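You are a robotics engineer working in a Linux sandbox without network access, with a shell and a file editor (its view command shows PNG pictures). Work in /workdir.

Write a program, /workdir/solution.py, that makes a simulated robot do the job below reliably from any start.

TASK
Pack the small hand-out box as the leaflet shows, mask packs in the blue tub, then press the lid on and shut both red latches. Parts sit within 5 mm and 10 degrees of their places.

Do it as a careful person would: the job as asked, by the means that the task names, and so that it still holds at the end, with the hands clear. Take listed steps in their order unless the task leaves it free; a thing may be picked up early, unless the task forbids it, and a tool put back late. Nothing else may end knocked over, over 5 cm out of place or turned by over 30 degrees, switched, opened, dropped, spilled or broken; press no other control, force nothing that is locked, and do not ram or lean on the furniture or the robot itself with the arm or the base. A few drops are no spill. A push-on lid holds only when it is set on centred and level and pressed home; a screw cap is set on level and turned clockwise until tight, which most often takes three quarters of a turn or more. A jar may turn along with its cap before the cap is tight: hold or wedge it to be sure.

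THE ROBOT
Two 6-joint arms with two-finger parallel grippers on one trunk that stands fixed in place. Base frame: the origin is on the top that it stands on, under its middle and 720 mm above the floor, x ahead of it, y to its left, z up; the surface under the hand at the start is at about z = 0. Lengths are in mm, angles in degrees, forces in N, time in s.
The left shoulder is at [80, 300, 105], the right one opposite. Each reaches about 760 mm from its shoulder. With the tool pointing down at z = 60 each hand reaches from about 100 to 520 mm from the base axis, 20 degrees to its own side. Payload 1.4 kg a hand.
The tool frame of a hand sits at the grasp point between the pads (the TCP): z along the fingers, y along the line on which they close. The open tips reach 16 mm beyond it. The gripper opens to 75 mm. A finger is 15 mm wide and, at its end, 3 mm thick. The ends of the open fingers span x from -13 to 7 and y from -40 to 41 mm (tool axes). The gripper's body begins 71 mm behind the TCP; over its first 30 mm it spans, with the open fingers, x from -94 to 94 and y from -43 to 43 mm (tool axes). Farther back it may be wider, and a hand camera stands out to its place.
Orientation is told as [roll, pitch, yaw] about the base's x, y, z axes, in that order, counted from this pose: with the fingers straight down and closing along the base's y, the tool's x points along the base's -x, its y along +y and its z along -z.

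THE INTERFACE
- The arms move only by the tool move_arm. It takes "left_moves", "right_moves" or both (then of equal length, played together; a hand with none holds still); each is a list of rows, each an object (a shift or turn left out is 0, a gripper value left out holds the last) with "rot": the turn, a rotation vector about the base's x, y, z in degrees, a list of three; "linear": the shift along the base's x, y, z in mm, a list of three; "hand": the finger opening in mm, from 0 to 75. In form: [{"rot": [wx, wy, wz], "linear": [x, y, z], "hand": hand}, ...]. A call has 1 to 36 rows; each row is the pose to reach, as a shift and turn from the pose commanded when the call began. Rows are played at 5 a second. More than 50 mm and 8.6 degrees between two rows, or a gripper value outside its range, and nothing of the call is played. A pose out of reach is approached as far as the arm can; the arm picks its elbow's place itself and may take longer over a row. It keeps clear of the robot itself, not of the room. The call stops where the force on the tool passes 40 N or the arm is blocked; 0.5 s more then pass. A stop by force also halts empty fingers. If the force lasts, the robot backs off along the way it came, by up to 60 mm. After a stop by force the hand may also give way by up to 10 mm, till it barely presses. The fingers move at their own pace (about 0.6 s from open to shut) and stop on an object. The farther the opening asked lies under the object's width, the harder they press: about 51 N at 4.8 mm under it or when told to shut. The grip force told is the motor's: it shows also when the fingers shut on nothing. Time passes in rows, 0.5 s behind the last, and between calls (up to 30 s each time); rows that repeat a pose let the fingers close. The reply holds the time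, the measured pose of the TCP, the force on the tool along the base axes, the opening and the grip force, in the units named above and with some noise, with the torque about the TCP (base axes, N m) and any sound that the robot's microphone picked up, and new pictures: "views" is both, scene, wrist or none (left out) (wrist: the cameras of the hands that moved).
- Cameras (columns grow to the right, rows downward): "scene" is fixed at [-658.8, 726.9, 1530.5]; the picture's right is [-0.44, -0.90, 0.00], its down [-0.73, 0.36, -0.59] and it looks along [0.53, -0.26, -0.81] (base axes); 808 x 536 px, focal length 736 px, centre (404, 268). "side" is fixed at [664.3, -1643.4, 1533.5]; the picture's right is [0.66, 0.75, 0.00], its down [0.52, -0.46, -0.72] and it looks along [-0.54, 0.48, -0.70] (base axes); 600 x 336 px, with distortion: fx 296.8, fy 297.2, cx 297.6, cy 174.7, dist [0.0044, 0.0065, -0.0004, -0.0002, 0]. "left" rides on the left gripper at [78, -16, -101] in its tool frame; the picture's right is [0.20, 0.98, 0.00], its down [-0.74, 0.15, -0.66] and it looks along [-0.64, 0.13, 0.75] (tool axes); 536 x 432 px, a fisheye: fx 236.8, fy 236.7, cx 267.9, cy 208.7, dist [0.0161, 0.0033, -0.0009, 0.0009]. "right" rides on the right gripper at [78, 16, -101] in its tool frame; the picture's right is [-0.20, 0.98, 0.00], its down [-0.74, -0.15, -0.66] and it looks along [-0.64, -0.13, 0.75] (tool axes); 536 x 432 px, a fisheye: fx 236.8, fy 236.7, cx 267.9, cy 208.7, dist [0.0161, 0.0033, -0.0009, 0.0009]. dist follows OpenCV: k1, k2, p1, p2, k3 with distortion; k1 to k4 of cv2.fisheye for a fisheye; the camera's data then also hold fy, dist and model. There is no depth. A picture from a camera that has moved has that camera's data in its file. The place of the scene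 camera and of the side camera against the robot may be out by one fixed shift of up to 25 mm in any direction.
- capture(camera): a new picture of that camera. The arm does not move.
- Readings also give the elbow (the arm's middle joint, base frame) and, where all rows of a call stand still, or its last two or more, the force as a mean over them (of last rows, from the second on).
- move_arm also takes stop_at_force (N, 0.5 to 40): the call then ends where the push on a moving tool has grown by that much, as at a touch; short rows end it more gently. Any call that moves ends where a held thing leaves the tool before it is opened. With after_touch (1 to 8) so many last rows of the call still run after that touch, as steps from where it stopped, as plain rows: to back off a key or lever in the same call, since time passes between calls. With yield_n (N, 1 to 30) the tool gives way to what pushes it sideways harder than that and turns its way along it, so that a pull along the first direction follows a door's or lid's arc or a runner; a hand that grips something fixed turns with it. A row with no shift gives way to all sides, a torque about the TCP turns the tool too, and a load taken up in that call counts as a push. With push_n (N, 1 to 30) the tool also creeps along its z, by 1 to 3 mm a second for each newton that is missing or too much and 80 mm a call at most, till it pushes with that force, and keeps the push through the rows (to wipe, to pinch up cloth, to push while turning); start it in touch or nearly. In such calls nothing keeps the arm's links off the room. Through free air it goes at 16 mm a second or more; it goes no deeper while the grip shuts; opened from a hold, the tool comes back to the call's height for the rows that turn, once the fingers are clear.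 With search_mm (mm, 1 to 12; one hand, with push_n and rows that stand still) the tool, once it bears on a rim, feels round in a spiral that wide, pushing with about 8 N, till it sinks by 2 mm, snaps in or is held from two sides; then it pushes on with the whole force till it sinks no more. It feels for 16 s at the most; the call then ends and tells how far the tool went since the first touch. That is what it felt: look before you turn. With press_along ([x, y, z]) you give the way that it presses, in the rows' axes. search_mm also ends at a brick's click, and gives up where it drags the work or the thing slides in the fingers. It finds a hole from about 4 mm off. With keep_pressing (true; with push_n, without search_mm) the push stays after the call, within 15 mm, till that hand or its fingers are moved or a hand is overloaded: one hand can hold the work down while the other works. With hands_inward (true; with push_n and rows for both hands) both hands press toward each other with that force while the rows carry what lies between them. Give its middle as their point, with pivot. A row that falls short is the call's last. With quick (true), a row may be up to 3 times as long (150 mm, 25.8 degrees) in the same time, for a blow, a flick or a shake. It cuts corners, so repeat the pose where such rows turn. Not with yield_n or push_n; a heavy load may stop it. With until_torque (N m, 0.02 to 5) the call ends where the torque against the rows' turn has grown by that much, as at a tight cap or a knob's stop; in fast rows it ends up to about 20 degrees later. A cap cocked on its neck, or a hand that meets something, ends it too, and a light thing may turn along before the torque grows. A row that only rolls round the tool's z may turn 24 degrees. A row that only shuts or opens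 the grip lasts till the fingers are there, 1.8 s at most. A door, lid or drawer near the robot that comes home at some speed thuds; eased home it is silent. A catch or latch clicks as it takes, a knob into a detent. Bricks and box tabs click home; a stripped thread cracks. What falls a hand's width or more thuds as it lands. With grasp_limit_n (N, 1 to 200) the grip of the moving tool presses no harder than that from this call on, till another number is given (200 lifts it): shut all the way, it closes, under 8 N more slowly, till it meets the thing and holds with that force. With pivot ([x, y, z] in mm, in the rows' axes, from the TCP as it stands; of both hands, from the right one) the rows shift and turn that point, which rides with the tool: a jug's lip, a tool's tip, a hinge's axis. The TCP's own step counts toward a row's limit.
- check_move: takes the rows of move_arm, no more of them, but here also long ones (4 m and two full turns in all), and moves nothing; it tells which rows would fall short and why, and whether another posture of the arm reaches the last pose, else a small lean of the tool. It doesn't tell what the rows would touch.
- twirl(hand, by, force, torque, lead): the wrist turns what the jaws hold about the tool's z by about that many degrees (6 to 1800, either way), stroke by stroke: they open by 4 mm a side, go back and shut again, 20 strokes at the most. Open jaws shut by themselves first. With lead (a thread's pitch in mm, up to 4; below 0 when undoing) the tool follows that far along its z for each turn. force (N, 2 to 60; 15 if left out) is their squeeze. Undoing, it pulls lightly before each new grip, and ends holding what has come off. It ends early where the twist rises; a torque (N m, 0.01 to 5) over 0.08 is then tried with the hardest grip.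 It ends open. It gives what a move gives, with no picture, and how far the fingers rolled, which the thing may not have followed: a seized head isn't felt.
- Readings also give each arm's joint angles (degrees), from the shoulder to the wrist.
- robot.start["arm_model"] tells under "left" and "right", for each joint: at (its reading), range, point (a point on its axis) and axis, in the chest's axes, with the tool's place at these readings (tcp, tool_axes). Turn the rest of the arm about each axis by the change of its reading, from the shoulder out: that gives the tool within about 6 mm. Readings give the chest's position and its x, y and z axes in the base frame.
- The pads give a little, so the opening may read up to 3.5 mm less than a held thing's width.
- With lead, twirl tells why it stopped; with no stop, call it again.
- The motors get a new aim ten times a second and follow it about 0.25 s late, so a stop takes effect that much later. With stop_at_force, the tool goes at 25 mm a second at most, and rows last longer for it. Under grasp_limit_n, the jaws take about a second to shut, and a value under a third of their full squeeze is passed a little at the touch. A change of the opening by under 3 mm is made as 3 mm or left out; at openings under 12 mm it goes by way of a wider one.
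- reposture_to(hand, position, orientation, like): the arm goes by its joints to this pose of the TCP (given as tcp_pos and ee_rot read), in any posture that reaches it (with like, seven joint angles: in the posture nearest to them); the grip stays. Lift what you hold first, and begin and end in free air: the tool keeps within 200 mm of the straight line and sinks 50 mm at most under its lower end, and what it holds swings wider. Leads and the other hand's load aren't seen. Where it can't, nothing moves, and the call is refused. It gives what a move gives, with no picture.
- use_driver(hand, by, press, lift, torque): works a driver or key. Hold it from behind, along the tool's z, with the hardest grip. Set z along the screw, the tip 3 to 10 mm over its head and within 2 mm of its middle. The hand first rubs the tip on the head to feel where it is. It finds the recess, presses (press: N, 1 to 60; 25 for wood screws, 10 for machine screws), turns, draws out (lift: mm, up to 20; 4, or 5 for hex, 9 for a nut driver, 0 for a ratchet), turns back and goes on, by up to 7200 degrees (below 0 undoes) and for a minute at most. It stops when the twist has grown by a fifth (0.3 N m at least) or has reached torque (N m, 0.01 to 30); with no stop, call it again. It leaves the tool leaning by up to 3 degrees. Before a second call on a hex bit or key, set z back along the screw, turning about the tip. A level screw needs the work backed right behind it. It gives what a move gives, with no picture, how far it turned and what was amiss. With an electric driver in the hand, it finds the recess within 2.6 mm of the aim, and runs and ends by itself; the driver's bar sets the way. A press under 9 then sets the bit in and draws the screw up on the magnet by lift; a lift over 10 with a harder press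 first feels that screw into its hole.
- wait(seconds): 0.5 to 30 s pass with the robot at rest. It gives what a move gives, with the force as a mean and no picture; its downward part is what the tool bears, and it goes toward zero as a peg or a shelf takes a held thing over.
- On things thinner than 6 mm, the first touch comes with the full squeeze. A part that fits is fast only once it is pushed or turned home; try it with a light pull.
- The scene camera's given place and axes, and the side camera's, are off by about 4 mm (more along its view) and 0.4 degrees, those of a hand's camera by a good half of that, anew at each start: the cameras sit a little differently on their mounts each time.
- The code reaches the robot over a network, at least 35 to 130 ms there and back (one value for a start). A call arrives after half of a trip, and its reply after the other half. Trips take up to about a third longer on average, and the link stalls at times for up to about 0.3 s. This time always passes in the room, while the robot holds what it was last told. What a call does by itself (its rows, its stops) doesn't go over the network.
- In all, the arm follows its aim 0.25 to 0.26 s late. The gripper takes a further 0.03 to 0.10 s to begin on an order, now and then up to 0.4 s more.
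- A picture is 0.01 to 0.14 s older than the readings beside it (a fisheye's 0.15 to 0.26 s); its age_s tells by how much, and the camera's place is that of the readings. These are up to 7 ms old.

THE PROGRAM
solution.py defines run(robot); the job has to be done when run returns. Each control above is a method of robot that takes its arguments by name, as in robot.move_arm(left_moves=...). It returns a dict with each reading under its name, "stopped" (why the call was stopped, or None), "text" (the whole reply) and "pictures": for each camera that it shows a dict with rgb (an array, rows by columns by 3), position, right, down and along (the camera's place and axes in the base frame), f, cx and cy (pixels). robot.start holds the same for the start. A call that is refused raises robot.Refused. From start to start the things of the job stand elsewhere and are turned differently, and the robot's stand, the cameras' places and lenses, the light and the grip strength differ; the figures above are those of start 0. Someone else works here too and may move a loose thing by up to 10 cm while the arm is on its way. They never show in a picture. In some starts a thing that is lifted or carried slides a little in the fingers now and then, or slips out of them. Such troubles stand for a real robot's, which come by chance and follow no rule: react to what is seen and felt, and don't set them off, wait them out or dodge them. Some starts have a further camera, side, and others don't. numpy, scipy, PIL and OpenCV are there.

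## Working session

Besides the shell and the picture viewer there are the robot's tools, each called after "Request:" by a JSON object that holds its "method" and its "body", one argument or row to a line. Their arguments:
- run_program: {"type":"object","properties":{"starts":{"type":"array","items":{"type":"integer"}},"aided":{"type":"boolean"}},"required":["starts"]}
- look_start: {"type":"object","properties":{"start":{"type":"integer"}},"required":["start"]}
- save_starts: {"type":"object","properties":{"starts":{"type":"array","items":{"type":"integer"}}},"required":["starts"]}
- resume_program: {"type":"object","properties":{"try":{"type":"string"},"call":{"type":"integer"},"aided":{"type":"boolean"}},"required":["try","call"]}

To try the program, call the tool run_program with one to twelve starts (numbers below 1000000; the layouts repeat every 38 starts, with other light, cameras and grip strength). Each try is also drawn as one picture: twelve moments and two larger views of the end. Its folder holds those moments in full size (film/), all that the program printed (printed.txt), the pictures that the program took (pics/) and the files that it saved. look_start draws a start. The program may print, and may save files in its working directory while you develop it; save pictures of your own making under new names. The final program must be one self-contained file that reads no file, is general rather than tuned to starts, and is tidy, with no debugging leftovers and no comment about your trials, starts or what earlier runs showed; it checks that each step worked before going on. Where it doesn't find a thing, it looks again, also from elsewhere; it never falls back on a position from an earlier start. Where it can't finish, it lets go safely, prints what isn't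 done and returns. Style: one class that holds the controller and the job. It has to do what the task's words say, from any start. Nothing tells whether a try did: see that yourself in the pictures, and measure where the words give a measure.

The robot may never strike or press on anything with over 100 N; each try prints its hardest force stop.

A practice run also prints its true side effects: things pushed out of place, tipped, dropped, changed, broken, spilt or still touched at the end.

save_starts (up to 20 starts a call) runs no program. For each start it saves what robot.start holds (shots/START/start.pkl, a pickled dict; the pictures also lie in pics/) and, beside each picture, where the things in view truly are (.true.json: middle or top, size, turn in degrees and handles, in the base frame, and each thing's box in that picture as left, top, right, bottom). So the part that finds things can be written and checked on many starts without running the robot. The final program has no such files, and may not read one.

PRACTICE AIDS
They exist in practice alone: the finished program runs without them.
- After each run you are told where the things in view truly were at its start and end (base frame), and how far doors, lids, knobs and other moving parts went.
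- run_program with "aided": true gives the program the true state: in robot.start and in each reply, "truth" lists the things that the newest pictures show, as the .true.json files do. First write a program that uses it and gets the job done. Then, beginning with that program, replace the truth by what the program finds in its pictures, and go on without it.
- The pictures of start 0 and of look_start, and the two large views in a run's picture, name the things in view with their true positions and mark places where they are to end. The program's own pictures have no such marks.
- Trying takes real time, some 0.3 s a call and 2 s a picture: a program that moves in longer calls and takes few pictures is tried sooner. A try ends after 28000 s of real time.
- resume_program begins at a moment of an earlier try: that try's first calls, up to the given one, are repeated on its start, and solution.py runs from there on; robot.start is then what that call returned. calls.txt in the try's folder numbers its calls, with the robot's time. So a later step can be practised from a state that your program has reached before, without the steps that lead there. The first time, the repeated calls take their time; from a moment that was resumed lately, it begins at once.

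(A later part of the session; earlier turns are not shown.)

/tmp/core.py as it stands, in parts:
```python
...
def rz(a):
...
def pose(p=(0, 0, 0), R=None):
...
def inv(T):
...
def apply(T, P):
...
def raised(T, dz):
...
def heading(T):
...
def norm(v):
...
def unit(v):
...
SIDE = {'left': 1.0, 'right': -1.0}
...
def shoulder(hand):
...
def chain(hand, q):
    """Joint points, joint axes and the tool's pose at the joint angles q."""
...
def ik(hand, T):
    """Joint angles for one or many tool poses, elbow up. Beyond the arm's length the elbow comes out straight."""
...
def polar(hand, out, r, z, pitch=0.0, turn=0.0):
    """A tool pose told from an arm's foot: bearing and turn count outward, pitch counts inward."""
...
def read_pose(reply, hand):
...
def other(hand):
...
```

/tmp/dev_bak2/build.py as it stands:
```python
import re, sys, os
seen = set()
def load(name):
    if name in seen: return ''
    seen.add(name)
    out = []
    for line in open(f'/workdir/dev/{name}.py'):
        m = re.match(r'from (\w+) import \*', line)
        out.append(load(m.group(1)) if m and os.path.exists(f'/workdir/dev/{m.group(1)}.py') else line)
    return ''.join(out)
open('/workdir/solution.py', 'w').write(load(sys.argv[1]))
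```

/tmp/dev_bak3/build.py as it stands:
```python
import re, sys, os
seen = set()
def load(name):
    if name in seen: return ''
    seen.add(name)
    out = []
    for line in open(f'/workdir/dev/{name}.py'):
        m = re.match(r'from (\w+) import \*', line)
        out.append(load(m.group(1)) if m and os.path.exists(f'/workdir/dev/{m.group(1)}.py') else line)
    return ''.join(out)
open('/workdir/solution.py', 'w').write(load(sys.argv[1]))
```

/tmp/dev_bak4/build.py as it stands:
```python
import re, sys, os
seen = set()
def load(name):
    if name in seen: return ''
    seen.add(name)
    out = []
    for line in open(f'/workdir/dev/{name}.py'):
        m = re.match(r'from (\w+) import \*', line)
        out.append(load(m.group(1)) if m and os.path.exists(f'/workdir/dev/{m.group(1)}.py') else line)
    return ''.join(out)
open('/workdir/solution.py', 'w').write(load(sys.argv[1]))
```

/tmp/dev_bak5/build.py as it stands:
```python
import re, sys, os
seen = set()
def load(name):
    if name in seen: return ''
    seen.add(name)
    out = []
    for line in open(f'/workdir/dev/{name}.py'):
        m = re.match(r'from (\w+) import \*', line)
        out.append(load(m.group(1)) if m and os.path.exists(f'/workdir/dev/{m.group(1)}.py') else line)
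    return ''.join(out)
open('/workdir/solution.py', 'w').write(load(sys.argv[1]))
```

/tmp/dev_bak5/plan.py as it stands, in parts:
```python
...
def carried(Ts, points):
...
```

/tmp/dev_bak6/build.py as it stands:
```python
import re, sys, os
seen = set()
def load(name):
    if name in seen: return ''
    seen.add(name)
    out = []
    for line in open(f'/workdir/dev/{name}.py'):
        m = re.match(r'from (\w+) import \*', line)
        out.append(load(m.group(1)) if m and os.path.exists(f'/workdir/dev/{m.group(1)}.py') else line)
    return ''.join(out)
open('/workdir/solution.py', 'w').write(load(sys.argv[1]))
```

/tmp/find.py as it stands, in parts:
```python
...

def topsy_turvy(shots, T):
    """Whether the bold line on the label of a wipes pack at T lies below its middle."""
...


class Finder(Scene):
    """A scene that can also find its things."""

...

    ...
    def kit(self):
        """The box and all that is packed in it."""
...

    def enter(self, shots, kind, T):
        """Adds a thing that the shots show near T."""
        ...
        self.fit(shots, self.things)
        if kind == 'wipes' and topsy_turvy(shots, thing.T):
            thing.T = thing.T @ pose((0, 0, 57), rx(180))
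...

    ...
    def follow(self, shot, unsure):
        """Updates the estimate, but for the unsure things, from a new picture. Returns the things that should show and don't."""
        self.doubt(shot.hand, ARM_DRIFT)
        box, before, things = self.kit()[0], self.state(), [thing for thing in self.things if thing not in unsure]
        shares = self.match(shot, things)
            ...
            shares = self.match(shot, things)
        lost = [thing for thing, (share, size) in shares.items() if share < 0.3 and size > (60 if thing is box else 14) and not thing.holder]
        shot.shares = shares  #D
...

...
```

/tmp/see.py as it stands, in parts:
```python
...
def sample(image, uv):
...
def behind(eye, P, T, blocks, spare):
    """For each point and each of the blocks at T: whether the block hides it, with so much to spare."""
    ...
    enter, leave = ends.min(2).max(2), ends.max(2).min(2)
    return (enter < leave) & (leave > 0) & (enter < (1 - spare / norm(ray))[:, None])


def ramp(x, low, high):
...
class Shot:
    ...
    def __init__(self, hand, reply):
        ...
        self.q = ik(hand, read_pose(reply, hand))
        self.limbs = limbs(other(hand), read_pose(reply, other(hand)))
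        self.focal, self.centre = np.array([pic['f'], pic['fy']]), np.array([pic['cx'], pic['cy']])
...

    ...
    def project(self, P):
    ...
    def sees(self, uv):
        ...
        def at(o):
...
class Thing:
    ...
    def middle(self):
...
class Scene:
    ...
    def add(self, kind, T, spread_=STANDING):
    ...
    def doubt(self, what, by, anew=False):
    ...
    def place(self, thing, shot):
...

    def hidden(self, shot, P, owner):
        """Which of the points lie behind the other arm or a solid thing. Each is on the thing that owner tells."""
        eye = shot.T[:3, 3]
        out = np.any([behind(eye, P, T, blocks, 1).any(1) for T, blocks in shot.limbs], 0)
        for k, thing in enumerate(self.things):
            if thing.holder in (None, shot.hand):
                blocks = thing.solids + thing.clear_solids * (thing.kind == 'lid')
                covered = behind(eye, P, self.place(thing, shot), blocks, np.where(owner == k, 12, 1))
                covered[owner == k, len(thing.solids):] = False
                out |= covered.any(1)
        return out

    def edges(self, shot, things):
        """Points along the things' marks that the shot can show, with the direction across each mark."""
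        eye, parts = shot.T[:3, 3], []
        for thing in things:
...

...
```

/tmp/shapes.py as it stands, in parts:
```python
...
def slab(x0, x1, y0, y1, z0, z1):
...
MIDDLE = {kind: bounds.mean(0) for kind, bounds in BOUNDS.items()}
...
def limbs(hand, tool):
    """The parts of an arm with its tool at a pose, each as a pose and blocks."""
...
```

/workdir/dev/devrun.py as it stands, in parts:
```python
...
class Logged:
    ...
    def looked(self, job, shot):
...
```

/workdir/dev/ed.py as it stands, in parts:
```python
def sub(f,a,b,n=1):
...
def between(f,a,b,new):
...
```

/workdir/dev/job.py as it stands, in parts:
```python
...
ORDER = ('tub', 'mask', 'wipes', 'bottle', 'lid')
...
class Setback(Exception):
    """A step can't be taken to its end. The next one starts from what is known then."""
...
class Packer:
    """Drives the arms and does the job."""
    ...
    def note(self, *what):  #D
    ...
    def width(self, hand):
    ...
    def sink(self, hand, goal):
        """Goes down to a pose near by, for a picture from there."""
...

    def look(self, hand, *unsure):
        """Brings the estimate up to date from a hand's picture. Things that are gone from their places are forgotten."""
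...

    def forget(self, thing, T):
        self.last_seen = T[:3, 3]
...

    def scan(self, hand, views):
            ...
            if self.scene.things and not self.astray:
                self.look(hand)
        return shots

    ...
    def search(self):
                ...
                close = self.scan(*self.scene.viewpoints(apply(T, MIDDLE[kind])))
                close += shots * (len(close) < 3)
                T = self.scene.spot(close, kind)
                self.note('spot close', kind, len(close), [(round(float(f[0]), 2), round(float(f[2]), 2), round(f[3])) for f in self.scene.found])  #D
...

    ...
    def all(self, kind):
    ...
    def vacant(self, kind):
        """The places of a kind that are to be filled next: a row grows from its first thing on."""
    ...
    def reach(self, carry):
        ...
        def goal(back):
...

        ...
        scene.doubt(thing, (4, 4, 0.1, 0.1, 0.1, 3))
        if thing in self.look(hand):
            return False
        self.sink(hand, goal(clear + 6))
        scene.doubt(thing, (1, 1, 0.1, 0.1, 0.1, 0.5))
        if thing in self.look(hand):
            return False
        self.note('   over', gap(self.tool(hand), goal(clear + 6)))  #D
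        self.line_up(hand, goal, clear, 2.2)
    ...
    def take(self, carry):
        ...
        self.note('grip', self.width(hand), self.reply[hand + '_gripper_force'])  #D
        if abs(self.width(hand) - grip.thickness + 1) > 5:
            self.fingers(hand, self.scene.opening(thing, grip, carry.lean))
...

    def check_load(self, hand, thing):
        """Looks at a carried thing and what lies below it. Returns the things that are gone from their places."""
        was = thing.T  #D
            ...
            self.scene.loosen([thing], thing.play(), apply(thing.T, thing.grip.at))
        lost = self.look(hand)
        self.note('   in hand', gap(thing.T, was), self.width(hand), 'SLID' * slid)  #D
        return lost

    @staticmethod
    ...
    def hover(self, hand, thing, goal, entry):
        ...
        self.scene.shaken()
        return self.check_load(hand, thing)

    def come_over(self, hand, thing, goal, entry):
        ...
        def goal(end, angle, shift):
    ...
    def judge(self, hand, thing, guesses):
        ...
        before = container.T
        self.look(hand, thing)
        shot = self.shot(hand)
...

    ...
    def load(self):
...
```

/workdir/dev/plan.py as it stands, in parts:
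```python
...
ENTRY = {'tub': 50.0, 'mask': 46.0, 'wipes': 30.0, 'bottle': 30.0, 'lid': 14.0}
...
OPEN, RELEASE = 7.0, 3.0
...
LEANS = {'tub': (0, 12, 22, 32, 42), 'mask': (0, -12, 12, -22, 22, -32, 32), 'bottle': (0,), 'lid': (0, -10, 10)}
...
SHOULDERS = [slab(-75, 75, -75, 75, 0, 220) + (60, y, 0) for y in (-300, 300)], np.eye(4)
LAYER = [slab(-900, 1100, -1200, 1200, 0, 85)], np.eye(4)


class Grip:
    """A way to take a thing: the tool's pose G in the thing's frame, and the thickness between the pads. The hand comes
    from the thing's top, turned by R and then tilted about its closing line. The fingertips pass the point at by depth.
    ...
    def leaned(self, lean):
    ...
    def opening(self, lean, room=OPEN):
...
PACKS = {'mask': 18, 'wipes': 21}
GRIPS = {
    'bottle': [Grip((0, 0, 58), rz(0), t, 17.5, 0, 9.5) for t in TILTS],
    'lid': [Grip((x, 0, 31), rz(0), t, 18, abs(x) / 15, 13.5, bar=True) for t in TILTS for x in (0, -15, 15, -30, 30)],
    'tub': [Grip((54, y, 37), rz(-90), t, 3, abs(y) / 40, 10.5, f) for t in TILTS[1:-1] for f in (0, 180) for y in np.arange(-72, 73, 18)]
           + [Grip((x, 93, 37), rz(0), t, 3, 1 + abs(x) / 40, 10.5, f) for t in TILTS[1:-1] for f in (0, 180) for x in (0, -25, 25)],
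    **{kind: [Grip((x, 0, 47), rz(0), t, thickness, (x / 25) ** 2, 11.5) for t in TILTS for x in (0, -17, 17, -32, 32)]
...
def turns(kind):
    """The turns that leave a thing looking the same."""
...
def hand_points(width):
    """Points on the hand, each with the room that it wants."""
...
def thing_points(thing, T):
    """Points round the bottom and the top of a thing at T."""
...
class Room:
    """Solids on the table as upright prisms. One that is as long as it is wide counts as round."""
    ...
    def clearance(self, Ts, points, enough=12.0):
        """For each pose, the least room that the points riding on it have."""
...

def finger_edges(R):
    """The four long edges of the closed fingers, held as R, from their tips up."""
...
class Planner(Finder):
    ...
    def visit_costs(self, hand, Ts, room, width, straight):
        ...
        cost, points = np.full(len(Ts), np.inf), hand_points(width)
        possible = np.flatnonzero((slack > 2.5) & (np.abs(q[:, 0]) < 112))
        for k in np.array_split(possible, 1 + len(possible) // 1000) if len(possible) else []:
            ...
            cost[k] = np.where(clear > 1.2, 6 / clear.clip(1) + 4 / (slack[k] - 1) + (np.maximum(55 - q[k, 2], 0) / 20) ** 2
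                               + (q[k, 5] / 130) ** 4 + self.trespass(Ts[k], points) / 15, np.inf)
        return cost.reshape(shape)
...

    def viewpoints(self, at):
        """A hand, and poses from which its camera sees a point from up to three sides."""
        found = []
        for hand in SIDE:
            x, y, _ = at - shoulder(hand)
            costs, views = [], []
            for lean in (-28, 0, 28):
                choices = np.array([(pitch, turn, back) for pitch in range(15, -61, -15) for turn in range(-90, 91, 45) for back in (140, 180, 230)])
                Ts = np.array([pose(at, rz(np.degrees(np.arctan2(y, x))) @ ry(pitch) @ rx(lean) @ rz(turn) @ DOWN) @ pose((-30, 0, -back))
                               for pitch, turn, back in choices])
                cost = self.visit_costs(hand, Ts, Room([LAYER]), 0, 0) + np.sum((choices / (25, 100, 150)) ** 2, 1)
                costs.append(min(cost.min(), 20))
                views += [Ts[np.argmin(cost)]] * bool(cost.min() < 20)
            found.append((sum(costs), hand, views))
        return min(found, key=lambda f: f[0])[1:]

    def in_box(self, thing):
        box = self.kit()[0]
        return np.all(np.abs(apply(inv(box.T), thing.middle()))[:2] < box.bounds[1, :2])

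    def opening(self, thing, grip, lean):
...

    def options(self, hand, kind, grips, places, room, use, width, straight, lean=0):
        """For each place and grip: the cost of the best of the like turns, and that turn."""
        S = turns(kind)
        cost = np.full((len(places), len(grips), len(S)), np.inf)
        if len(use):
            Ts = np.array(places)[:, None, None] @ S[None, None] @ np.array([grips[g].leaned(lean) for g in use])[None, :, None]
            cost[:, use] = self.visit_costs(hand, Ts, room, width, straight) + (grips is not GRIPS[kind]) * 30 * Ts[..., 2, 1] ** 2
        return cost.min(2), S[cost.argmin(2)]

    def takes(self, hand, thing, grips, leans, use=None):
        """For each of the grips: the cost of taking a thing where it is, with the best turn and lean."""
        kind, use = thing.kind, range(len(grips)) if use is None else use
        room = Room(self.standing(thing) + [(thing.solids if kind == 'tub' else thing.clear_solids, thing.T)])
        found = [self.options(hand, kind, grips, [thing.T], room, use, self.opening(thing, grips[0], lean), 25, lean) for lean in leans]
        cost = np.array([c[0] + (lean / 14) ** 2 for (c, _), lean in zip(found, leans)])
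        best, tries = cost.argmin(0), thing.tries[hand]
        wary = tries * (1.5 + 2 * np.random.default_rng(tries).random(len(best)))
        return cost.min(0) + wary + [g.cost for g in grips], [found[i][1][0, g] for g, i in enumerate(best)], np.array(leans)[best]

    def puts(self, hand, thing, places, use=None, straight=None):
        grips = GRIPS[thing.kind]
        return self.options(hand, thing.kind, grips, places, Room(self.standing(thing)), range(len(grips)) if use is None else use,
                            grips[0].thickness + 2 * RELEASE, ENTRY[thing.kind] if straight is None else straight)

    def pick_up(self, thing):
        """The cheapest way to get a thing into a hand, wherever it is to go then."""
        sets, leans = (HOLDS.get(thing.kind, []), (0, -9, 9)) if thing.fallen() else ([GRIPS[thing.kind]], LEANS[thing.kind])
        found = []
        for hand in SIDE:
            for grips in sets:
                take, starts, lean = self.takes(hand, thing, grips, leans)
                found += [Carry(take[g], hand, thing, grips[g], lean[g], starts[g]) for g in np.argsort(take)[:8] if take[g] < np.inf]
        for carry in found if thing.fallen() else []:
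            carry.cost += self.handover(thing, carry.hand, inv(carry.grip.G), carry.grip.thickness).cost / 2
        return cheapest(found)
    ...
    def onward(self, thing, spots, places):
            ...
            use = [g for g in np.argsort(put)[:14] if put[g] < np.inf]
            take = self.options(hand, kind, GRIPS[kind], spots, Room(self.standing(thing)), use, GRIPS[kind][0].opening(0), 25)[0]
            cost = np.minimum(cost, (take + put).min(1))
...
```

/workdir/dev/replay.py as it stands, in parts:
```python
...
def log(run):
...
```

View /workdir/v/a.png

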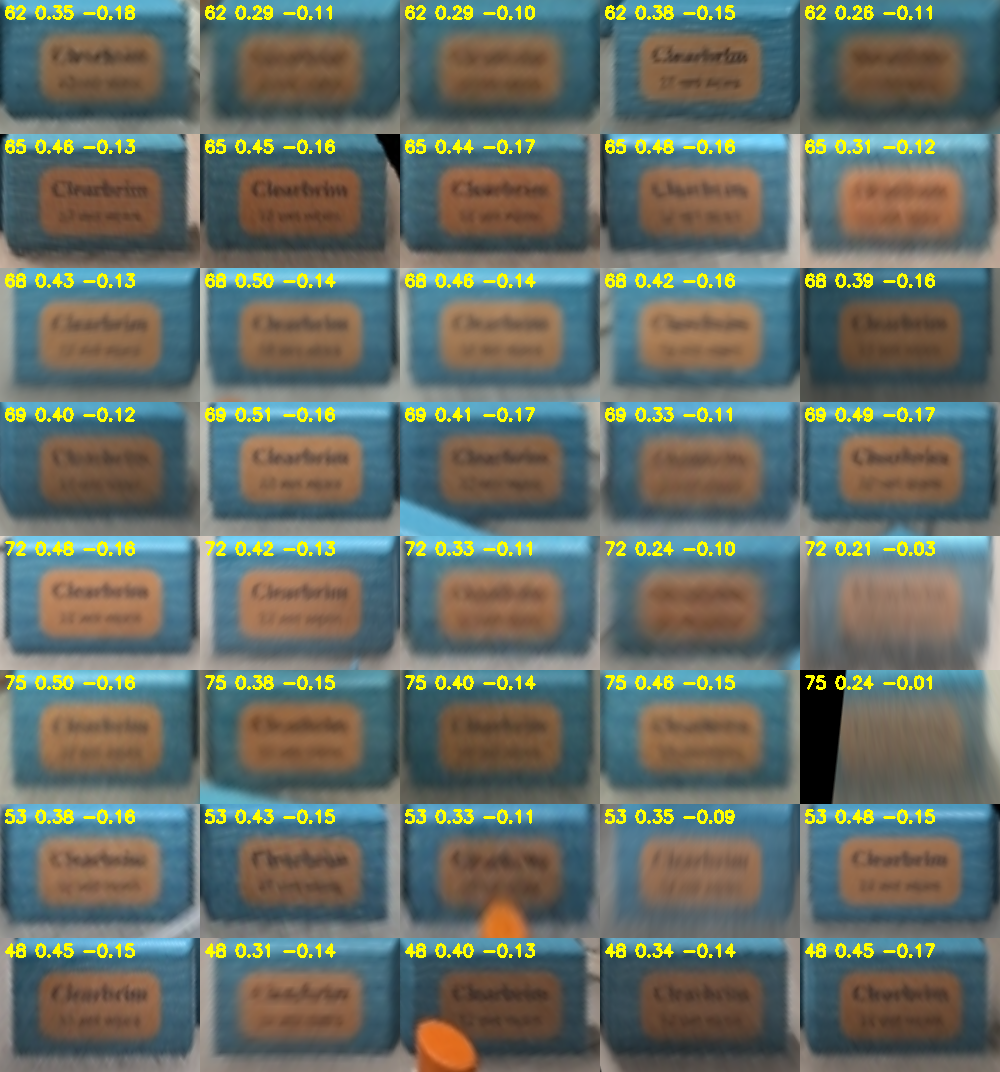

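```bash
cd /workdir/runs; for r in 029_start50 029_start53 032_start66 033_start72 033_start75; do echo == $r; grep -E "leant on|would meet|====" $r/notes.txt | grep -B1 -E "leant on|would meet" | grep -v "^--" | cut -c1-190; done
```

```text
== 029_start50
162 515 ==== wipes right 3.4 lean 0 at [ 0.  0. 47.] [ 165.4 -255.7] -> [33.3 68.   4. ] 
166 529 stop ["row 4 (row 4: the arm would meet the robot's body; short by 5.0 mm and 0.0 degrees) [ 0.7 -0.3 22.1 -0.2  0.2 -0.1] [1.2, -0.6, 2.5]
167 530 stop ["row 2 (row 2: the arm would meet the robot's body; short by 3.0 mm and 0.0 degrees) [ 0.6 -0.1 22.1 -0.2 -0.1  0.4] [2.1, 0.3, 1.5]
168 531 stop ["row 2 (row 2: the arm would meet the robot's body; short by 3.0 mm and 0.0 degrees) [ 0.4 -0.1 21.6 -0.3 -0.1  0.5] [1.3, -1.4, 1.8]
== 029_start53
178 559 ==== wipes right 6.4 lean -12 at [17.  0. 47.] [ 231.6 -359.8] -> [33.3 68.   4. ] 
182 572 stop ["row 4 (row 4: the arm would meet the robot's body; short by 5.0 mm and 0.0 degrees) [ 0.5 -4.1 20.9 -0.3 -0.4  0.4] [0.9, -2.1, 1.4]
183 574 stop ["row 3 (row 3: the arm would meet the robot's body; short by 6.0 mm and 0.0 degrees) [ 0.6 -4.1 20.9 -0.3 -0.5  0.4] [1.1, -1.5, 1.5]
184 575 stop ["row 3 (row 3: the arm would meet the robot's body; short by 6.0 mm and 0.0 degrees) [ 0.8 -4.7 20.  -0.3 -0.6  0.3] [0.7, -0.5, 2.3]
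185 576 ==== wipes right 8.6 lean -12 at [17.  0. 47.] [ 230.8 -359.2] -> [33.3 68.   4. ] 
189 588 stop ["row 4 (row 4: the arm would meet the robot's body; short by 6.0 mm and 0.0 degrees) [-0.  -3.9 22.5  0.2 -0.1  0.2] [1.2, -2.1, 1.7]
190 589 stop ["row 2 (row 2: the arm would meet the robot's body; short by 3.0 mm and 0.0 degrees) [-0.  -3.9 22.5  0.2 -0.1  0.2] [0.6, -2.6, 1.8]
191 590 stop ["row 3 (row 3: the arm would meet the robot's body; short by 6.0 mm and 0.0 degrees) [-0.1 -3.8 22.4  0.2 -0.1  0.2] [1.5, -1.7, 1.3]
== 032_start66
143 469 ==== wipes right 2.5 lean 0 at [ 0.  0. 47.] [ 178.6 -337.6] -> [33.3 68.   4. ] 
157 TEXT ['the right forearm leant on something, up to 13 N']
157 511 stop ['row 7 (row 7: the arm would meet the other arm; short by 12.0 mm and 0.0 degrees)'] [17.2  0.8 -8.5 -0.4  0.2 -0.5] [3.7, -7.3, -7.1]
157 511 ==== wipes right 3.0 lean 0 at [ 0.  0. 47.] [ 502.6 -127.9] -> [ 33.3 -68.    4. ] 
158 TEXT ['the right forearm leant on something, up to 13 N']
223 705 ==== bottle right 2.1 lean 0 at [ 0.  0. 58.] [ 446.3 -147.8] -> [103.2  68.    4. ] 
237 TEXT ['the right forearm leant on something, up to 11 N']
237 745 stop ['row 5 (row 5: the arm would meet the other arm; short by 8.0 mm and 0.0 degrees)'] [22.3  2.6 -6.1  0.2  0.1  0.5] [1.6, -7.7, -6.3]
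237 745 ==== lid left 2.7 lean 0 at [ 0.  0. 31.] [562.  526.5] -> [ 0.  -0.  70.2] 
238 TEXT ['the right forearm leant on something, up to 8 N']
== 033_start72
95 320 ==== mask left 7.1 lean 12 at [ 0.  0. 47.] [241.7 308. ] -> [-0. 68.  3.] 
99 334 stop ["row 7 (row 7: the arm would meet the robot's body; short by 5.0 mm and 0.0 degrees) [ 0.9  0.2  8.7 -0.3 -0.2 -0.3] [0.8, 2.0, 0.8]
100 336 stop ["row 4 (row 4: the arm would meet the robot's body; short by 5.0 mm and 0.0 degrees) [ 0.4  0.7  5.6 -0.3 -0.2 -0.1] [-0.5, 0.9, 1.5]
101 337 stop ["row 4 (row 4: the arm would meet the robot's body; short by 3.0 mm and 0.0 degrees) [ 1.2  1.2  4.3 -0.2 -0.1 -0. ] [0.1, 0.5, 2.0]
== 033_start75
19 66 ==== tub right 5.8 lean 12 at [54. 36. 37.] [500.6  31.7] -> [-79.   0.   4.] 
39 158 stop ['row 11 (row 11: the arm would meet the other arm; short by 14.0 mm and 3.0 degrees) [ -5.9 -43.9   2.1  -6.1   6.2   7.1] [-0.8, -6.5, -2.8]
```

```bash
cd /workdir/dev; cat > t54.py <<'E'
from replay import *
import re
for f in sorted(glob.glob('/workdir/runs/0[23]*/notes.txt')):
    run=f.split('/')[-2]
    if run in ('030_start56',): continue
    ev=[(int(l.split()[0]),l) for l in open(f) if 'leant on' in l or "robot's body" in l or 'other arm' in l]
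    if not ev: continue
    L=log(run); last=None
    for n,l in ev:
        if n not in L: continue
        name,kw,r=L[n]
        hand='left' if 'left_moves' in kw else 'right'
        T=read_pose(r,hand); q=ik(hand,T); pts=chain(hand,q)[0]
        kind='leant' if 'leant' in l else 'body' if 'body' in l else 'other'
        key=(kind,hand,(T[:3,3]/15).round().tolist())
        if key==last: continue
        last=key
        Rb=pose(shoulder(hand)*(1,1,0),rz(-SIDE[hand]*q[0]))
        cam=apply(inv(Rb)@T,(80,0,-103)); back=apply(inv(Rb)@T,(-90,0,-78))
        print(run[:3]+run[-2:],n,kind,hand[0],'q',q.round().astype(int),'tcp',T[:3,3].round().astype(int),'wr',pts[4].round().astype(int),'cam',cam.round().astype(int),'back',back.round().astype(int))
E
python3 t54.py | cut -c1-170 | grep -v " other " | tail -50
```

```text
020t9 250 leant l q [ 64   7  97  64 113  60] tcp [236  17 126] wr [202  15 295] cam [279 -73 183] back [355  72 236]
021t0 60 body l q [-62 -39 132  68  90  -4] tcp [122 424 117] wr [119 410 288] cam [ 29   9 187] back [198  -3 220]
02745 264 leant l q [ 25 -39 133  65  71 111] tcp [197 133 155] wr [176 246 283] cam [ 178 -130  279] back [147  11 186]
02745 265 leant l q [ 25 -37 125  73  71 112] tcp [194 135 183] wr [177 246 313] cam [ 179 -130  307] back [144  11 215]
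02745 266 leant l q [ 25 -36 132  67  68 116] tcp [194 128 152] wr [183 242 281] cam [ 193 -127  280] back [144   6 182]
02745 267 leant l q [ 25 -34 125  74  68 115] tcp [191 130 179] wr [183 243 309] cam [ 191 -127  306] back [142   6 210]
02745 268 leant l q [ 25 -38 133  66  68 116] tcp [192 127 154] wr [179 244 280] cam [ 188 -127  282] back [143   5 181]
02745 269 leant l q [ 25 -36 126  73  68 116] tcp [190 129 182] wr [179 244 309] cam [ 187 -127  309] back [141   5 210]
02745 284 leant l q [ 64  -8 108  71  90 -26] tcp [182  98 139] wr [170  79 310] cam [148  55 229] back [302 -20 229]
02745 285 leant l q [ 59   5  88  87  90 -27] tcp [210  95 173] wr [212  50 339] cam [182  57 276] back [333 -20 251]
02746 249 leant l q [ 30 -26 127  68  71 115] tcp [201 111 142] wr [208 213 280] cam [ 227 -127  267] back [171  10 181]
02746 250 leant l q [ 17  -4 113  69  66 108] tcp [289 118 136] wr [303 225 271] cam [ 294 -133  262] back [243   4 172]
02950 166 body r q [ 33 -39 141  77 110  88] tcp [ 160 -254   73] wr [ 150 -242  245] cam [105  94 142] back [109 -74 178]
02953 182 body r q [-34 -29 139  49  66 -22] tcp [ 243 -362   74] wr [ 200 -395  237] cam [ 88 -18 125] back [235  51 182]
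03266 157 leant r q [85 41 50 83 87  0] tcp [ 89 121 118] wr [ 98 145 288] cam [331   4 211] back [502   4 206]
03266 158 leant r q [ 19  43  47  83  68 -70] tcp [ 489 -128  117] wr [ 489 -153  287] cam [426 -85 180] back [478  73 224]
03266 237 leant r q [84 40 51 65 86 -1] tcp [ 98 192 123] wr [105 165 293] cam [379   3 186] back [544   6 231]
03266 238 leant r q [-30 -32 101  83  89   1] tcp [ 203 -378  239] wr [ 168 -362  407] cam [ 44   3 293] back [206   1 350]
03370 91 leant l q [ 99  28  68  81 108 -52] tcp [ 84 -87 147] wr [ -3 -94 295] cam [323 112 262] back [432  -7 201]
03370 92 leant r q [-21  -1  83  70  94   1] tcp [ 360 -427  234] wr [ 324 -401  401] cam [206  -3 285] back [366  -6 346]
03370 93 body l q [100  13  84  79 101 -53] tcp [ 70 -27 160] wr [  1 -30 317] cam [265 110 270] back [369 -19 225]
03370 95 body l q [100  12  78  83 101 -53] tcp [ 69 -27 188] wr [  2 -25 346] cam [261 110 296] back [367 -19 256]
03370 102 leant l q [107  30  71  81 120 -58] tcp [ 61 -88 144] wr [-57 -84 269] cam [335 122 269] back [421  10 172]
03370 102 body l q [107  30  71  81 120 -58] tcp [ 61 -88 144] wr [-57 -84 269] cam [335 122 269] back [421  10 172]
03370 103 leant l q [105  32  69  82 120 -58] tcp [ 72 -96 142] wr [-47 -94 267] cam [342 123 267] back [428  10 170]
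03370 136 body r q [ 91   1  90  70 105  54] tcp [ 64  27 191] wr [ 57  -7 359] cam [255  81 253] back [344 -59 297]
03370 138 body r q [ 99   1  89  70 105  62] tcp [ 13  30 190] wr [ 14  -8 358] cam [270  90 255] back [341 -62 295]
03370 147 leant l q [ 93  27  66  81 102 -48] tcp [103 -83 157] wr [ 37 -92 315] cam [314 103 263] back [433 -15 225]
03370 148 leant r q [-22  -1  83  69  93  -1] tcp [ 362 -431  233] wr [ 326 -405  399] cam [209  -6 283] back [370  -4 345]
03370 149 body l q [102  -8 101  76 101 -53] tcp [ 75  44 181] wr [ 10  60 339] cam [179 109 284] back [289 -18 252]
03370 151 body l q [105 -10 101  84  88 -58] tcp [ 35  80 175] wr [  2  79 344] cam [169 103 272] back [260 -42 259]
03372 99 body l q [-24 -30 144  52  57 -44] tcp [232 306  57] wr [201 363 216] cam [91 38 98] back [199 -75 168]
03372 101 body l q [-24 -29 145  51  57 -44] tcp [232 307  52] wr [201 364 212] cam [91 38 94] back [200 -75 164]
```

```bash
cd /workdir/dev; cat > /tmp/e2.py <<'E'
from ed import *
sub('see.py', "return (enter < leave) & (leave > 0) & (enter < (1 - spare / norm(ray))[:, None])", "return (enter < leave) & (enter > 0) & (enter < (1 - spare / norm(ray))[:, None])")
sub('see.py', "self.limbs = limbs(other(hand), read_pose(reply, other(hand)))", "self.limbs = limbs(hand, read_pose(reply, hand))[:1] + limbs(other(hand), read_pose(reply, other(hand)))")
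between('see.py', "    def hidden(self, shot, P, owner):", "    def edges(self, shot, things):", '''    def hidden(self, shot, P, owner):
        """Which of the points lie behind an arm or a thing. Each is on the thing that owner tells.
        The clear box hides what stands behind it, but not what is in it."""
        eye = shot.T[:3, 3]
        out = np.any([behind(eye, P, T, blocks, 1).any(1) for T, blocks in shot.limbs], 0)
        for k, thing in enumerate(self.things):
            if thing.holder in (None, shot.hand):
                T = self.place(thing, shot)
                covered = behind(eye, P, T, thing.solids + thing.clear_solids, np.where(owner == k, 12, 1))
                within = np.all(np.abs(apply(inv(T), P))[:, :2] < thing.bounds[1, :2], 1) & (thing.kind == 'box')
                covered[(owner == k) | within, len(thing.solids):] = False
                out |= covered.any(1)
        return out

''')
between('find.py', "def topsy_turvy(shots, T):", "class Finder(Scene):", "")
sub('find.py', "    def enter(self, shots, kind, T):", '''    def topsy_turvy(self, shots, pack):
        """Whether a wipes pack is the other way up, with the bold line on its label below the middle.
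        If the label can't be read, the pack is taken to be right side up."""
        lead = 0
        for shot in shots:
            eye = unit(apply(inv(pack.T), shot.T[:3, 3]) - MIDDLE['wipes'])
            P = apply(pack.T, [(x, 10.5 * np.sign(eye[1]), 28.6 + z) for z in (-13, -6.5, 6.5, 13) for x in range(-21, 22, 2)])
            uv = shot.project(P)
            if abs(eye[1]) > 0.4 and shot.sees(uv).all() and not self.hidden(shot, P, np.full(len(P), self.things.index(pack))).any():
                lead += np.log(sample(shot.rgb, uv)[:, 0].reshape(4, -1).mean(1) + 1) @ (0.5, -1, 1, -0.5)
        return lead > 0.06 * pack.T[2, 2]

    def enter(self, shots, kind, T):''')
sub('find.py', "if kind == 'wipes' and topsy_turvy(shots, thing.T):", "if kind == 'wipes' and self.topsy_turvy(shots, thing):")
sub('find.py', '''from a new picture. Returns the things that should show and don't."""''', '''from a new picture.
        Returns the things that should show and don't, each with how large it should be."""''')
sub('find.py', "lost = [thing for thing, (share, size) in shares.items() if share < 0.3 and size > (60 if thing is box else 14) and not thing.holder]",
 "lost = {thing: size for thing, (share, size) in shares.items() if share < 0.3 and size > 14 and not thing.holder}")
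between('job.py', "    def look(self, hand, *unsure):", "    def forget(self, thing, T):", '''    def look(self, hand, unsure=None, wanted=None):
        """Brings the estimate up to date from a hand's picture. Things that are plainly gone from their places are forgotten,
        and so is the wanted one if it doesn't show."""
        shot = self.shot(hand)
        lost = self.scene.follow(shot, unsure)
        self.slack[hand] = shot.slack
        self.note('look', shot.slack, ' '.join('%s%.2f/%d' % (t.kind[:2] + '*' * bool(t.holder), *s) for t, s in shot.shares.items() if s[1] > 14 and (s[0] < 0.6 or t.holder or s[1] > 100)), 'LOST' * sum(not t.packed and (t is wanted or s > 50) for t, s in lost.items()))  #D
        self.robot.looked(self, shot)  #D
        if lost.get(self.scene.kit()[0], 0) > 60:
            self.astray = True
            raise Setback('the box is not where it was')
        for thing, size in lost.items():
            if thing not in self.scene.kit() and (thing is wanted or size > 50):
                self.forget(thing, thing.T)
        if wanted in lost:
            raise Setback(f'the {wanted.kind} is not where it was')

''')
sub('find.py', "[thing for thing in self.things if thing not in unsure]", "[thing for thing in self.things if thing is not unsure]")
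sub('job.py', '''        if thing in self.look(hand):
            return False
        self.sink(hand, goal(clear + 6))
        scene.doubt(thing, (1, 1, 0.1, 0.1, 0.1, 0.5))
        if thing in self.look(hand):
            return False
''', '''        self.look(hand, wanted=thing)
        self.sink(hand, goal(clear + 6))
        scene.doubt(thing, (1, 1, 0.1, 0.1, 0.1, 0.5))
        self.look(hand, wanted=thing)
''')
sub('job.py', '''"""Looks at a carried thing and what lies below it. Returns the things that are gone from their places."""''', '''"""Looks at a carried thing and at what lies below it."""''')
sub('job.py', "        lost = self.look(hand)\n", "        self.look(hand)\n")
sub('job.py', "'SLID' * slid)  #D\n        return lost\n", "'SLID' * slid)  #D\n")
sub('job.py', "        return self.check_load(hand, thing)\n", "        self.check_load(hand, thing)\n")
sub('job.py', "self.look(hand, thing)", "self.look(hand, unsure=thing)")
sub('job.py', "        if abs(self.width(hand) - grip.thickness + 1) > 5:", "        if not -6 < self.width(hand) - grip.thickness < 4 + abs(carry.lean) / 5:")
sub('job.py', "                close += shots * (len(close) < 3)\n", "")

sub('plan.py', '''LAYER = [slab(-900, 1100, -1200, 1200, 0, 85)], np.eye(4)
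''', '''LAYER = [slab(-900, 1100, -1200, 1200, 0, 85)], np.eye(4)
# Poses from which to take a closer look at something.
STATIONS = {hand: np.array([polar(hand, out, r, z, pitch, turn) for out in range(-70, 81, 15) for r in range(130, 490, 50)
                            for z in (140, 200) for pitch in (-40, -20, 0, 15) for turn in range(-100, 101, 50)]) for hand in SIDE}
''')
sub('plan.py', "def finger_edges(R):", '''def shoulder_depth(hand, Ts, points):
    """How deep the points come into the margin that the robot keeps round the arm's own shoulder."""
    P = carried(Ts, points) - shoulder(hand)
    return np.max(np.minimum(78 - norm(P[..., :2]), 70 - P[..., 2]) + points[:, 3], 1).clip(0)


def finger_edges(R):''')
sub('plan.py', '''        possible = np.flatnonzero((slack > 2.5) & (np.abs(q[:, 0]) < 112))''', '''        at_mast = (q[:, 0] > 79) & (q[:, 1] > -15)
        possible = np.flatnonzero((slack > 2.5) & (np.abs(q[:, 0]) < 112) & ~at_mast)''')
sub('plan.py', '''                               + (q[k, 5] / 130) ** 4 + self.trespass(Ts[k], points) / 15, np.inf)''',
'''                               + (q[k, 5] / 130) ** 4 + self.trespass(Ts[k], points) / 15 + shoulder_depth(hand, Ts[k], points) / 3, np.inf)''')
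between('plan.py', "    def viewpoints(self, at):", "    def in_box(self, thing):", '''    def viewpoints(self, at):
        """A hand, and three poses from which its camera has a free view of a point, from near by and from different sides."""
        found = []
        for hand, Ts in STATIONS.items():
            eyes = Ts @ self.mount[hand]
            rays = at - eyes[:, :3, 3]
            right, down, along = np.einsum('nij,ni->jn', eyes[:, :3, :3], rays)
            aside, below = np.degrees(np.arctan2((right, down), along))
            hidden = np.any([behind(at, eyes[:, :3, 3], T, solids, 0).any(1) for solids, T in self.standing() + [SHOULDERS]], 0)
            cost = (self.visit_costs(hand, Ts, Room([LAYER]), 0, 0) + 8 * ramp(-SIDE[hand] * Ts[:, 1, 3], 40, 160) + 5 * hidden
                    + (norm(rays) / 170) ** 2 + (aside / 28) ** 2 + ((below + 24) / 14) ** 2)
            total, views = 0, []
            for _ in range(3):
                k = np.argmin(cost)
                total, views = total + cost[k], views + [Ts[k]]
                cost = cost + 8 * ramp(unit(rays) @ unit(rays[k]), 0.72, 0.95)
            found.append((total, hand, views))
        return min(found, key=lambda f: f[0])[1:]

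''')
between('plan.py', "    def options(self, hand, kind, grips, places, room, use, width, straight, lean=0):", "    def pick_up(self, thing):", '''    def options(self, hand, kind, grips, places, room, use, width, straight, lean=0):
        """The cost of a visit for each of the places, the grips in use and the like turns."""
        S = turns(kind)
        cost = np.full((len(places), len(grips), len(S)), np.inf)
        if len(use):
            Ts = np.array(places)[:, None, None] @ S[None, None] @ np.array([grips[g].leaned(lean) for g in use])[None, :, None]
            cost[:, use] = self.visit_costs(hand, Ts, room, width, straight) + (grips is not GRIPS[kind]) * 30 * Ts[..., 2, 1] ** 2
        return cost

    def tipping(self, thing, grip, lean):
        """For each like turn, what it costs that a thing has to tip to meet the pads of a leaning hand."""
        tipped = raised(thing.T @ turns(thing.kind) @ grip.leaned(lean) @ inv(grip.G), 3)
        cramped = Room(self.standing(thing)).clearance(tipped, thing_points(thing, np.eye(4))) < 0
        return (lean / 14) ** 2 + cramped * (thing.kind in PACKS) * abs(lean) / 4

    def takes(self, hand, thing, grips, leans, use=None):
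        """For each of the grips: the cost of taking a thing where it is, with the best turn and lean."""
        kind, use = thing.kind, range(len(grips)) if use is None else use
        room = Room(self.standing(thing) + [(thing.solids if kind == 'tub' else thing.clear_solids, thing.T)])
        cost = np.stack([self.options(hand, kind, grips, [thing.T], room, use, self.opening(thing, grips[0], lean), 25, lean)[0]
                         + self.tipping(thing, grips[0], lean) for lean in leans], 1)
        lean, turn = np.unravel_index(cost.reshape(len(grips), -1).argmin(1), cost.shape[1:])
        tries = thing.tries[hand]
        wary = tries * (1.5 + 2 * np.random.default_rng(tries).random(len(grips)))
        return cost.min((1, 2)) + wary + [g.cost for g in grips], turns(kind)[turn], np.array(leans)[lean]

    def puts(self, hand, thing, places, use=None, straight=None):
        """For each place and grip: the cost of putting a thing there with the best turn, and that turn."""
        grips = GRIPS[thing.kind]
        cost = self.options(hand, thing.kind, grips, places, Room(self.standing(thing)), range(len(grips)) if use is None else use,
                            grips[0].thickness + 2 * RELEASE, ENTRY[thing.kind] if straight is None else straight)
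        return cost.min(2), turns(thing.kind)[cost.argmin(2)]

''')
sub('plan.py', "use, GRIPS[kind][0].opening(0), 25)[0]", "use, GRIPS[kind][0].opening(0), 25).min(2)")
E
cat ed.py; PYTHONPATH=. python3 /tmp/e2.py; ls ../shots | wc -l; cat t18.py; cat t46.py
```

```text
def sub(f,a,b,n=1):
    s=open(f).read(); assert s.count(a)>=1,(f,a); assert n!=1 or s.count(a)==1,(f,a,s.count(a)); open(f,'w').write(s.replace(a,b))
def between(f,a,b,new):
    s=open(f).read(); i=s.index(a); j=s.index(b,i) if b else len(s); open(f,'w').write(s[:i]+new+s[j:])
38
from tv import *
from plan import *
import pickle,time
sc=Planner(pickle.load(open('/workdir/shots/0/start.pkl','rb')))
for s in range(38):
    B=[T for k,T in truth_of(s) if k=='box'][0]; sc.things=[]; sc.cov=sc.cov[:2*NA,:2*NA]
    lid=sc.add('lid',B@flat(0,0,0,SEAT)); lid.packed=True; out=[]; t=time.time()
    for turn in turns('lid'):
        H=lid.T@turn@HINGE; c,h,R,P=sc.latching(H)
        d=lambda R:'%3.0f/%3.0f%s'%(np.degrees(np.arctan2(-R[0,2],-R[2,2])),np.degrees(np.arcsin(R[1,2])),'f' if R[0,0]<-.7 else 'b' if R[0,0]>.7 else 's')
        out.append('(%4d,%4d) %5.1f %s %s %s'%(*H[:2,3],c,h[0],d(R)+'%3.0f'%overhang(R),d(P)))
    m=sc.make_room(lid,list(turns('lid')))
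    if m:
        home=lid.T; lid.T=m.place; out.append('\n    -> '+' '.join('%.1f %s %.0f'%(c,h[0],overhang(R)) for c,h,R,P in [sc.latching(lid.T@t_@HINGE) for t_ in turns('lid')])); b=sc.bring_home(lid,home); out.append('back %.1f %s'%(b.cost,gap(b.place,home).round()[[0,1,5]]))
    print(s,' | '.join(out), m and (round(m.cost,1),m.hand,gap(m.place,home)[[0,1,5]].round()), '%.1f'%(time.time()-t))
from replay import *
L=log('030_start56')
for n in range(1,18):
    name,kw,r=L[n]
    for hand in SIDE:
        if hand+'_moves' in kw:
            T=read_pose(r,hand); q=ik(hand,T); pts=chain(hand,q)[0]
            print(n,hand,len(kw[hand+'_moves']),T[:3,3],q,'elbow',pts[2],r[hand+'_elbow'],'wrist',pts[3],list(r['pictures']),(r['stopped'] or '')[:30])
```

```bash
cd /workdir/dev; sed -n 1,30p tv.py | cut -c1-220; cat > t55.py <<'E'
from tv import *
from job import *
import pickle,time,sys
start=pickle.load(open('/workdir/shots/0/start.pkl','rb'))
class R: pass
def plan(s):
    r=R(); r.start=start; job=Packer(r); sc=job.scene; sc.wall=1000
    for k,T in truth_of(s): sc.add(k,T)
    out=[]
    for kind in ORDER:
        for _ in range(9):
            loose=job.loose(kind)
            if not loose: break
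            places=job.vacant(kind); c=sc.choose(loose,places)
            if c.place is None: out.append('%s:FAIL(%s)'%(kind[:2],[t.T[:2,3].round().tolist() for t in loose])); break
            final=any(c.place is p for p in places)
            if c.cost>7 or not final: out.append('%s%s%s%.0f/%d@%d,%d'%(kind[:2],'' if final else '~',c.hand[0].upper(),c.cost,c.lean,*c.thing.T[:2,3]))
            c.thing.T=c.place; c.thing.packed=final
    print(s,len(sc.things),' '.join(out),flush=True)
for s in eval(sys.argv[1]): plan(s)
E
export OMP_NUM_THREADS=1 OPENBLAS_NUM_THREADS=1; time (python3 t55.py "range(0,19)" > /tmp/p1.txt & python3 t55.py "range(19,38)" > /tmp/p2.txt; wait); cat /tmp/p1.txt /tmp/p2.txt
```

```text
from see import *
import pickle, json, glob, time, sys
np.set_printoptions(precision=2,suppress=True,linewidth=200)
KIND={'hand-out box':'box','mask tub':'tub','face mask pack':'mask','pocket wipes pack':'wipes','pocket gel bottle':'bottle'}
def truth_of(s):
    seen={}
    for f in glob.glob(f'/workdir/shots/{s%38}/pics/*.true.json'):
        for t in json.load(open(f))['things']: seen[(t['name'],tuple(t['centre']))]=t
    return [(KIND[t['name']],flat(*t['centre'][:2],t['yaw'])) for t in seen.values()]
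def sheet(ims, name, cols=3, labels=None):
    ims=[np.ascontiguousarray(i) for i in ims]
    if labels is not None:
        for i,l in zip(ims,labels): cv2.putText(i,str(l),(4,18),0,0.55,(255,255,0),2)
    while len(ims)%cols: ims.append(np.zeros_like(ims[0]))
    cv2.imwrite('/workdir/v/'+name+'.png',np.vstack([np.hstack(ims[i:i+cols]) for i in range(0,len(ims),cols)])[:,:,::-1])
def big(rgb,k=2): return cv2.resize(rgb,None,fx=k,fy=k,interpolation=cv2.INTER_CUBIC if k>1 else cv2.INTER_AREA)
def show(sc,shot,k=1.0,things=None):
    im=big(shot.rgb,k); e=sc.measure(shot,sc.things if things is None else things,3)
    for z,o,c in zip(e['uv'],e['off'],e['clarity']):
        cv2.circle(im,tuple(np.round(((z+.5)*k-.5)*16).astype(int)),12,(255,0,255) if c>0.3 and abs(o)<1.5 else (255,255,0),-1,cv2.LINE_AA,4)
    return im
def replies(path):
    log=pickle.load(open(path,'rb'))
    return log[0]['r'],[(e['hand'],e['r']) for e in log[1:] if e['hand'] in e['r']['pictures']]
def ortho(shot,F,u,v,o,ur,vr,k=3,grid=20,g=1.0,src=None):
    U,V=np.meshgrid(np.arange(ur[0],ur[1],1/k),np.arange(vr[1],vr[0],-1/k))
    P=np.array(o)+U[...,None]*np.array(u)+V[...,None]*np.array(v)
    uv=shot.project(apply(F,P)).astype(np.float32); im=cv2.remap(shot.rgb if src is None else src,uv[...,0],uv[...,1],cv2.INTER_CUBIC)
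    im=(255*(im/255.)**g).astype(np.uint8)
    for a in np.arange(np.ceil(ur[0]/grid)*grid,ur[1],grid):
0 16 wi~R4/0@311,-344 bo~R3/0@430,-328
1 16 tu~L10/12@667,122 wiL9/-32@475,-177
2 16 
3 16 maR7/-12@195,203
4 16 tuL10/22@631,37
5 16 maR7/-22@175,309
6 16 tuL9/22@630,115
7 16 
8 16 tu~L7/0@655,198
9 16 tu~L6/0@541,95
10 16 
11 16 
12 16 tu~L8/0@628,137
13 16 tu~L6/0@575,204 wiR8/0@445,-231
14 16 wiL8/32@329,-242
15 16 wi~R4/0@227,-357
16 16 
17 16 tuR10/22@602,55
18 16 tuR13/22@642,-19 maR10/32@208,311
19 16 
20 16 
21 16 maL8/0@318,402 wiR8/0@495,-162
22 16 tuL10/22@618,46
23 16 wiR8/-12@526,-296
24 16 
25 16 ma~L4/0@162,402
26 16 
27 16 wiR9/0@500,-313
28 16 
29 16 tuR8/22@537,124
30 16 
31 16 
32 16 maL19/32@164,336
33 16 tu~L6/0@623,301 wiL8/-32@213,-284 boL12/0@641,70
34 16 tu~L7/0@587,96 boR7/0@604,-75
35 16 wi~R4/0@483,-236
36 16 tu~L7/12@617,83
37 16 
real	1m38.389s
user	3m13.067s
sys	0m0.990s
```

```bash
cd /workdir/dev; cat > t56.py <<'E'
from replay import *
job=job_at('033_start70',102); sc=job.scene
m=job.loose('mask')[0]; print(m.T[:3,3], heading(m.T))
G=GRIPS['mask']
for hand in SIDE:
  for lean in LEANS['mask']:
    c,S,l=sc.takes(hand,m,G,(lean,))
    g=np.argsort(c)[:2]
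    print(hand,lean,[(round(c[i],1),G[i].at[0],G[i].tilt,round(heading(S[i]))) for i in g if c[i]<1e9])
for x in (32,-32):
 for tilt in (-28,-14,0,14,28):
  for S in turns('mask'):
    g=[g for g in G if g.at[0]==x and g.tilt==tilt][0]
    T=m.T@S@g.G
    if T[0,3]<170: continue
    pts=hand_points(32)
    print(x,tilt,round(heading(S)),sc.readings('left',T).round(),sc.readings('left',raised(T,25)).round(),Room(sc.standing(m)).clearance(T[None],pts),shoulder_depth('left',T[None],pts))
print(sc.relay(m,job.vacant('mask')).__dict__)
E
python3 t56.py
```

```text
[168.5 334.3  -0.2] -0.1379018926291338
left 0 []
left -12 []
left 12 []
left -22 []
left 22 [(np.float64(14.3), np.float64(17.0), np.int64(7), 0), (np.float64(14.6), np.float64(0.0), np.int64(14), 0)]
left -32 []
left 32 [(np.float64(15.9), np.float64(17.0), np.int64(7), 0), (np.float64(16.5), np.float64(0.0), np.int64(14), 0)]
right 0 []
right -12 []
right 12 []
right -22 []
right 22 []
right -32 []
right 32 []
32 -28 0 [-18. -46. 151.  52.  82. -19.] [-18. -46. 145.  57.  82. -19.] [-55.9] [71.9]
32 -14 0 [-13. -30. 142.  57.  87. -15.] [-13. -30. 137.  63.  87. -15.] [-41.9] [57.9]
32 0 0 [-10. -14. 134.  63.  90. -13.] [-10. -16. 129.  70.  90. -13.] [-20.] [36.]
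32 14 0 [ -8.   0. 126.  71.  92. -11.] [ -8.  -2. 122.  77.  92. -11.] [-12.2] [8.5]
32 28 0 [ -7.  14. 118.  79.  94.  -9.] [ -7.  12. 115.  84.  94.  -9.] [-17.3] [0.]
-32 -28 180 [-10.  -6. 129.  87.  95. 168.] [-10.  -8. 125.  94.  95. 168.] [6.8] [0.]
-32 -14 180 [-13. -21. 138.  80.  93. 165.] [-13. -22. 133.  86.  93. 165.] [-0.9] [16.9]
-32 0 180 [-18. -37. 146.  74.  90. 159.] [-18. -37. 141.  80.  90. 159.] [-19.1] [35.1]
-32 14 180 [-28. -54. 154.  70.  84. 150.] [-28. -53. 149.  75.  84. 150.] [-36.4] [52.4]
-32 28 180 [-49. -68. 162.  71.  70. 131.] [-49. -66. 156.  74.  70. 132.] [-54.9] [70.9]
{'cost': np.float64(17.116907217509844), 'hand': 'left', 'thing': <see.Thing object at 0x7f0c03a61370>, 'grip': <plan.Grip object at 0x7f0bea82b930>, 'lean': np.int64(22), 'turn': array([[ 1., -0.,  0.,  0.],
       [ 0.,  1.,  0.,  0.],
       [ 0.,  0.,  1.,  0.],
       [ 0.,  0.,  0.,  1.]]), 'place': array([[  0.5,  -0.9,   0. , 250. ],
       [  0.9,   0.5,   0. , 395. ],
       [  0. ,   0. ,   1. ,   0. ],
       [  0. ,   0. ,   0. ,   1. ]]), 'end_turn': array([[ 1., -0.,  0.,  0.],
       [ 0.,  1.,  0.,  0.],
       [ 0.,  0.,  1.,  0.],
       [ 0.,  0.,  0.,  1.]]), 'drag': False}
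```

```bash
cd /workdir/dev; python3 build.py devrun; cat conf.json
```

```text
{"minutes":45}
```

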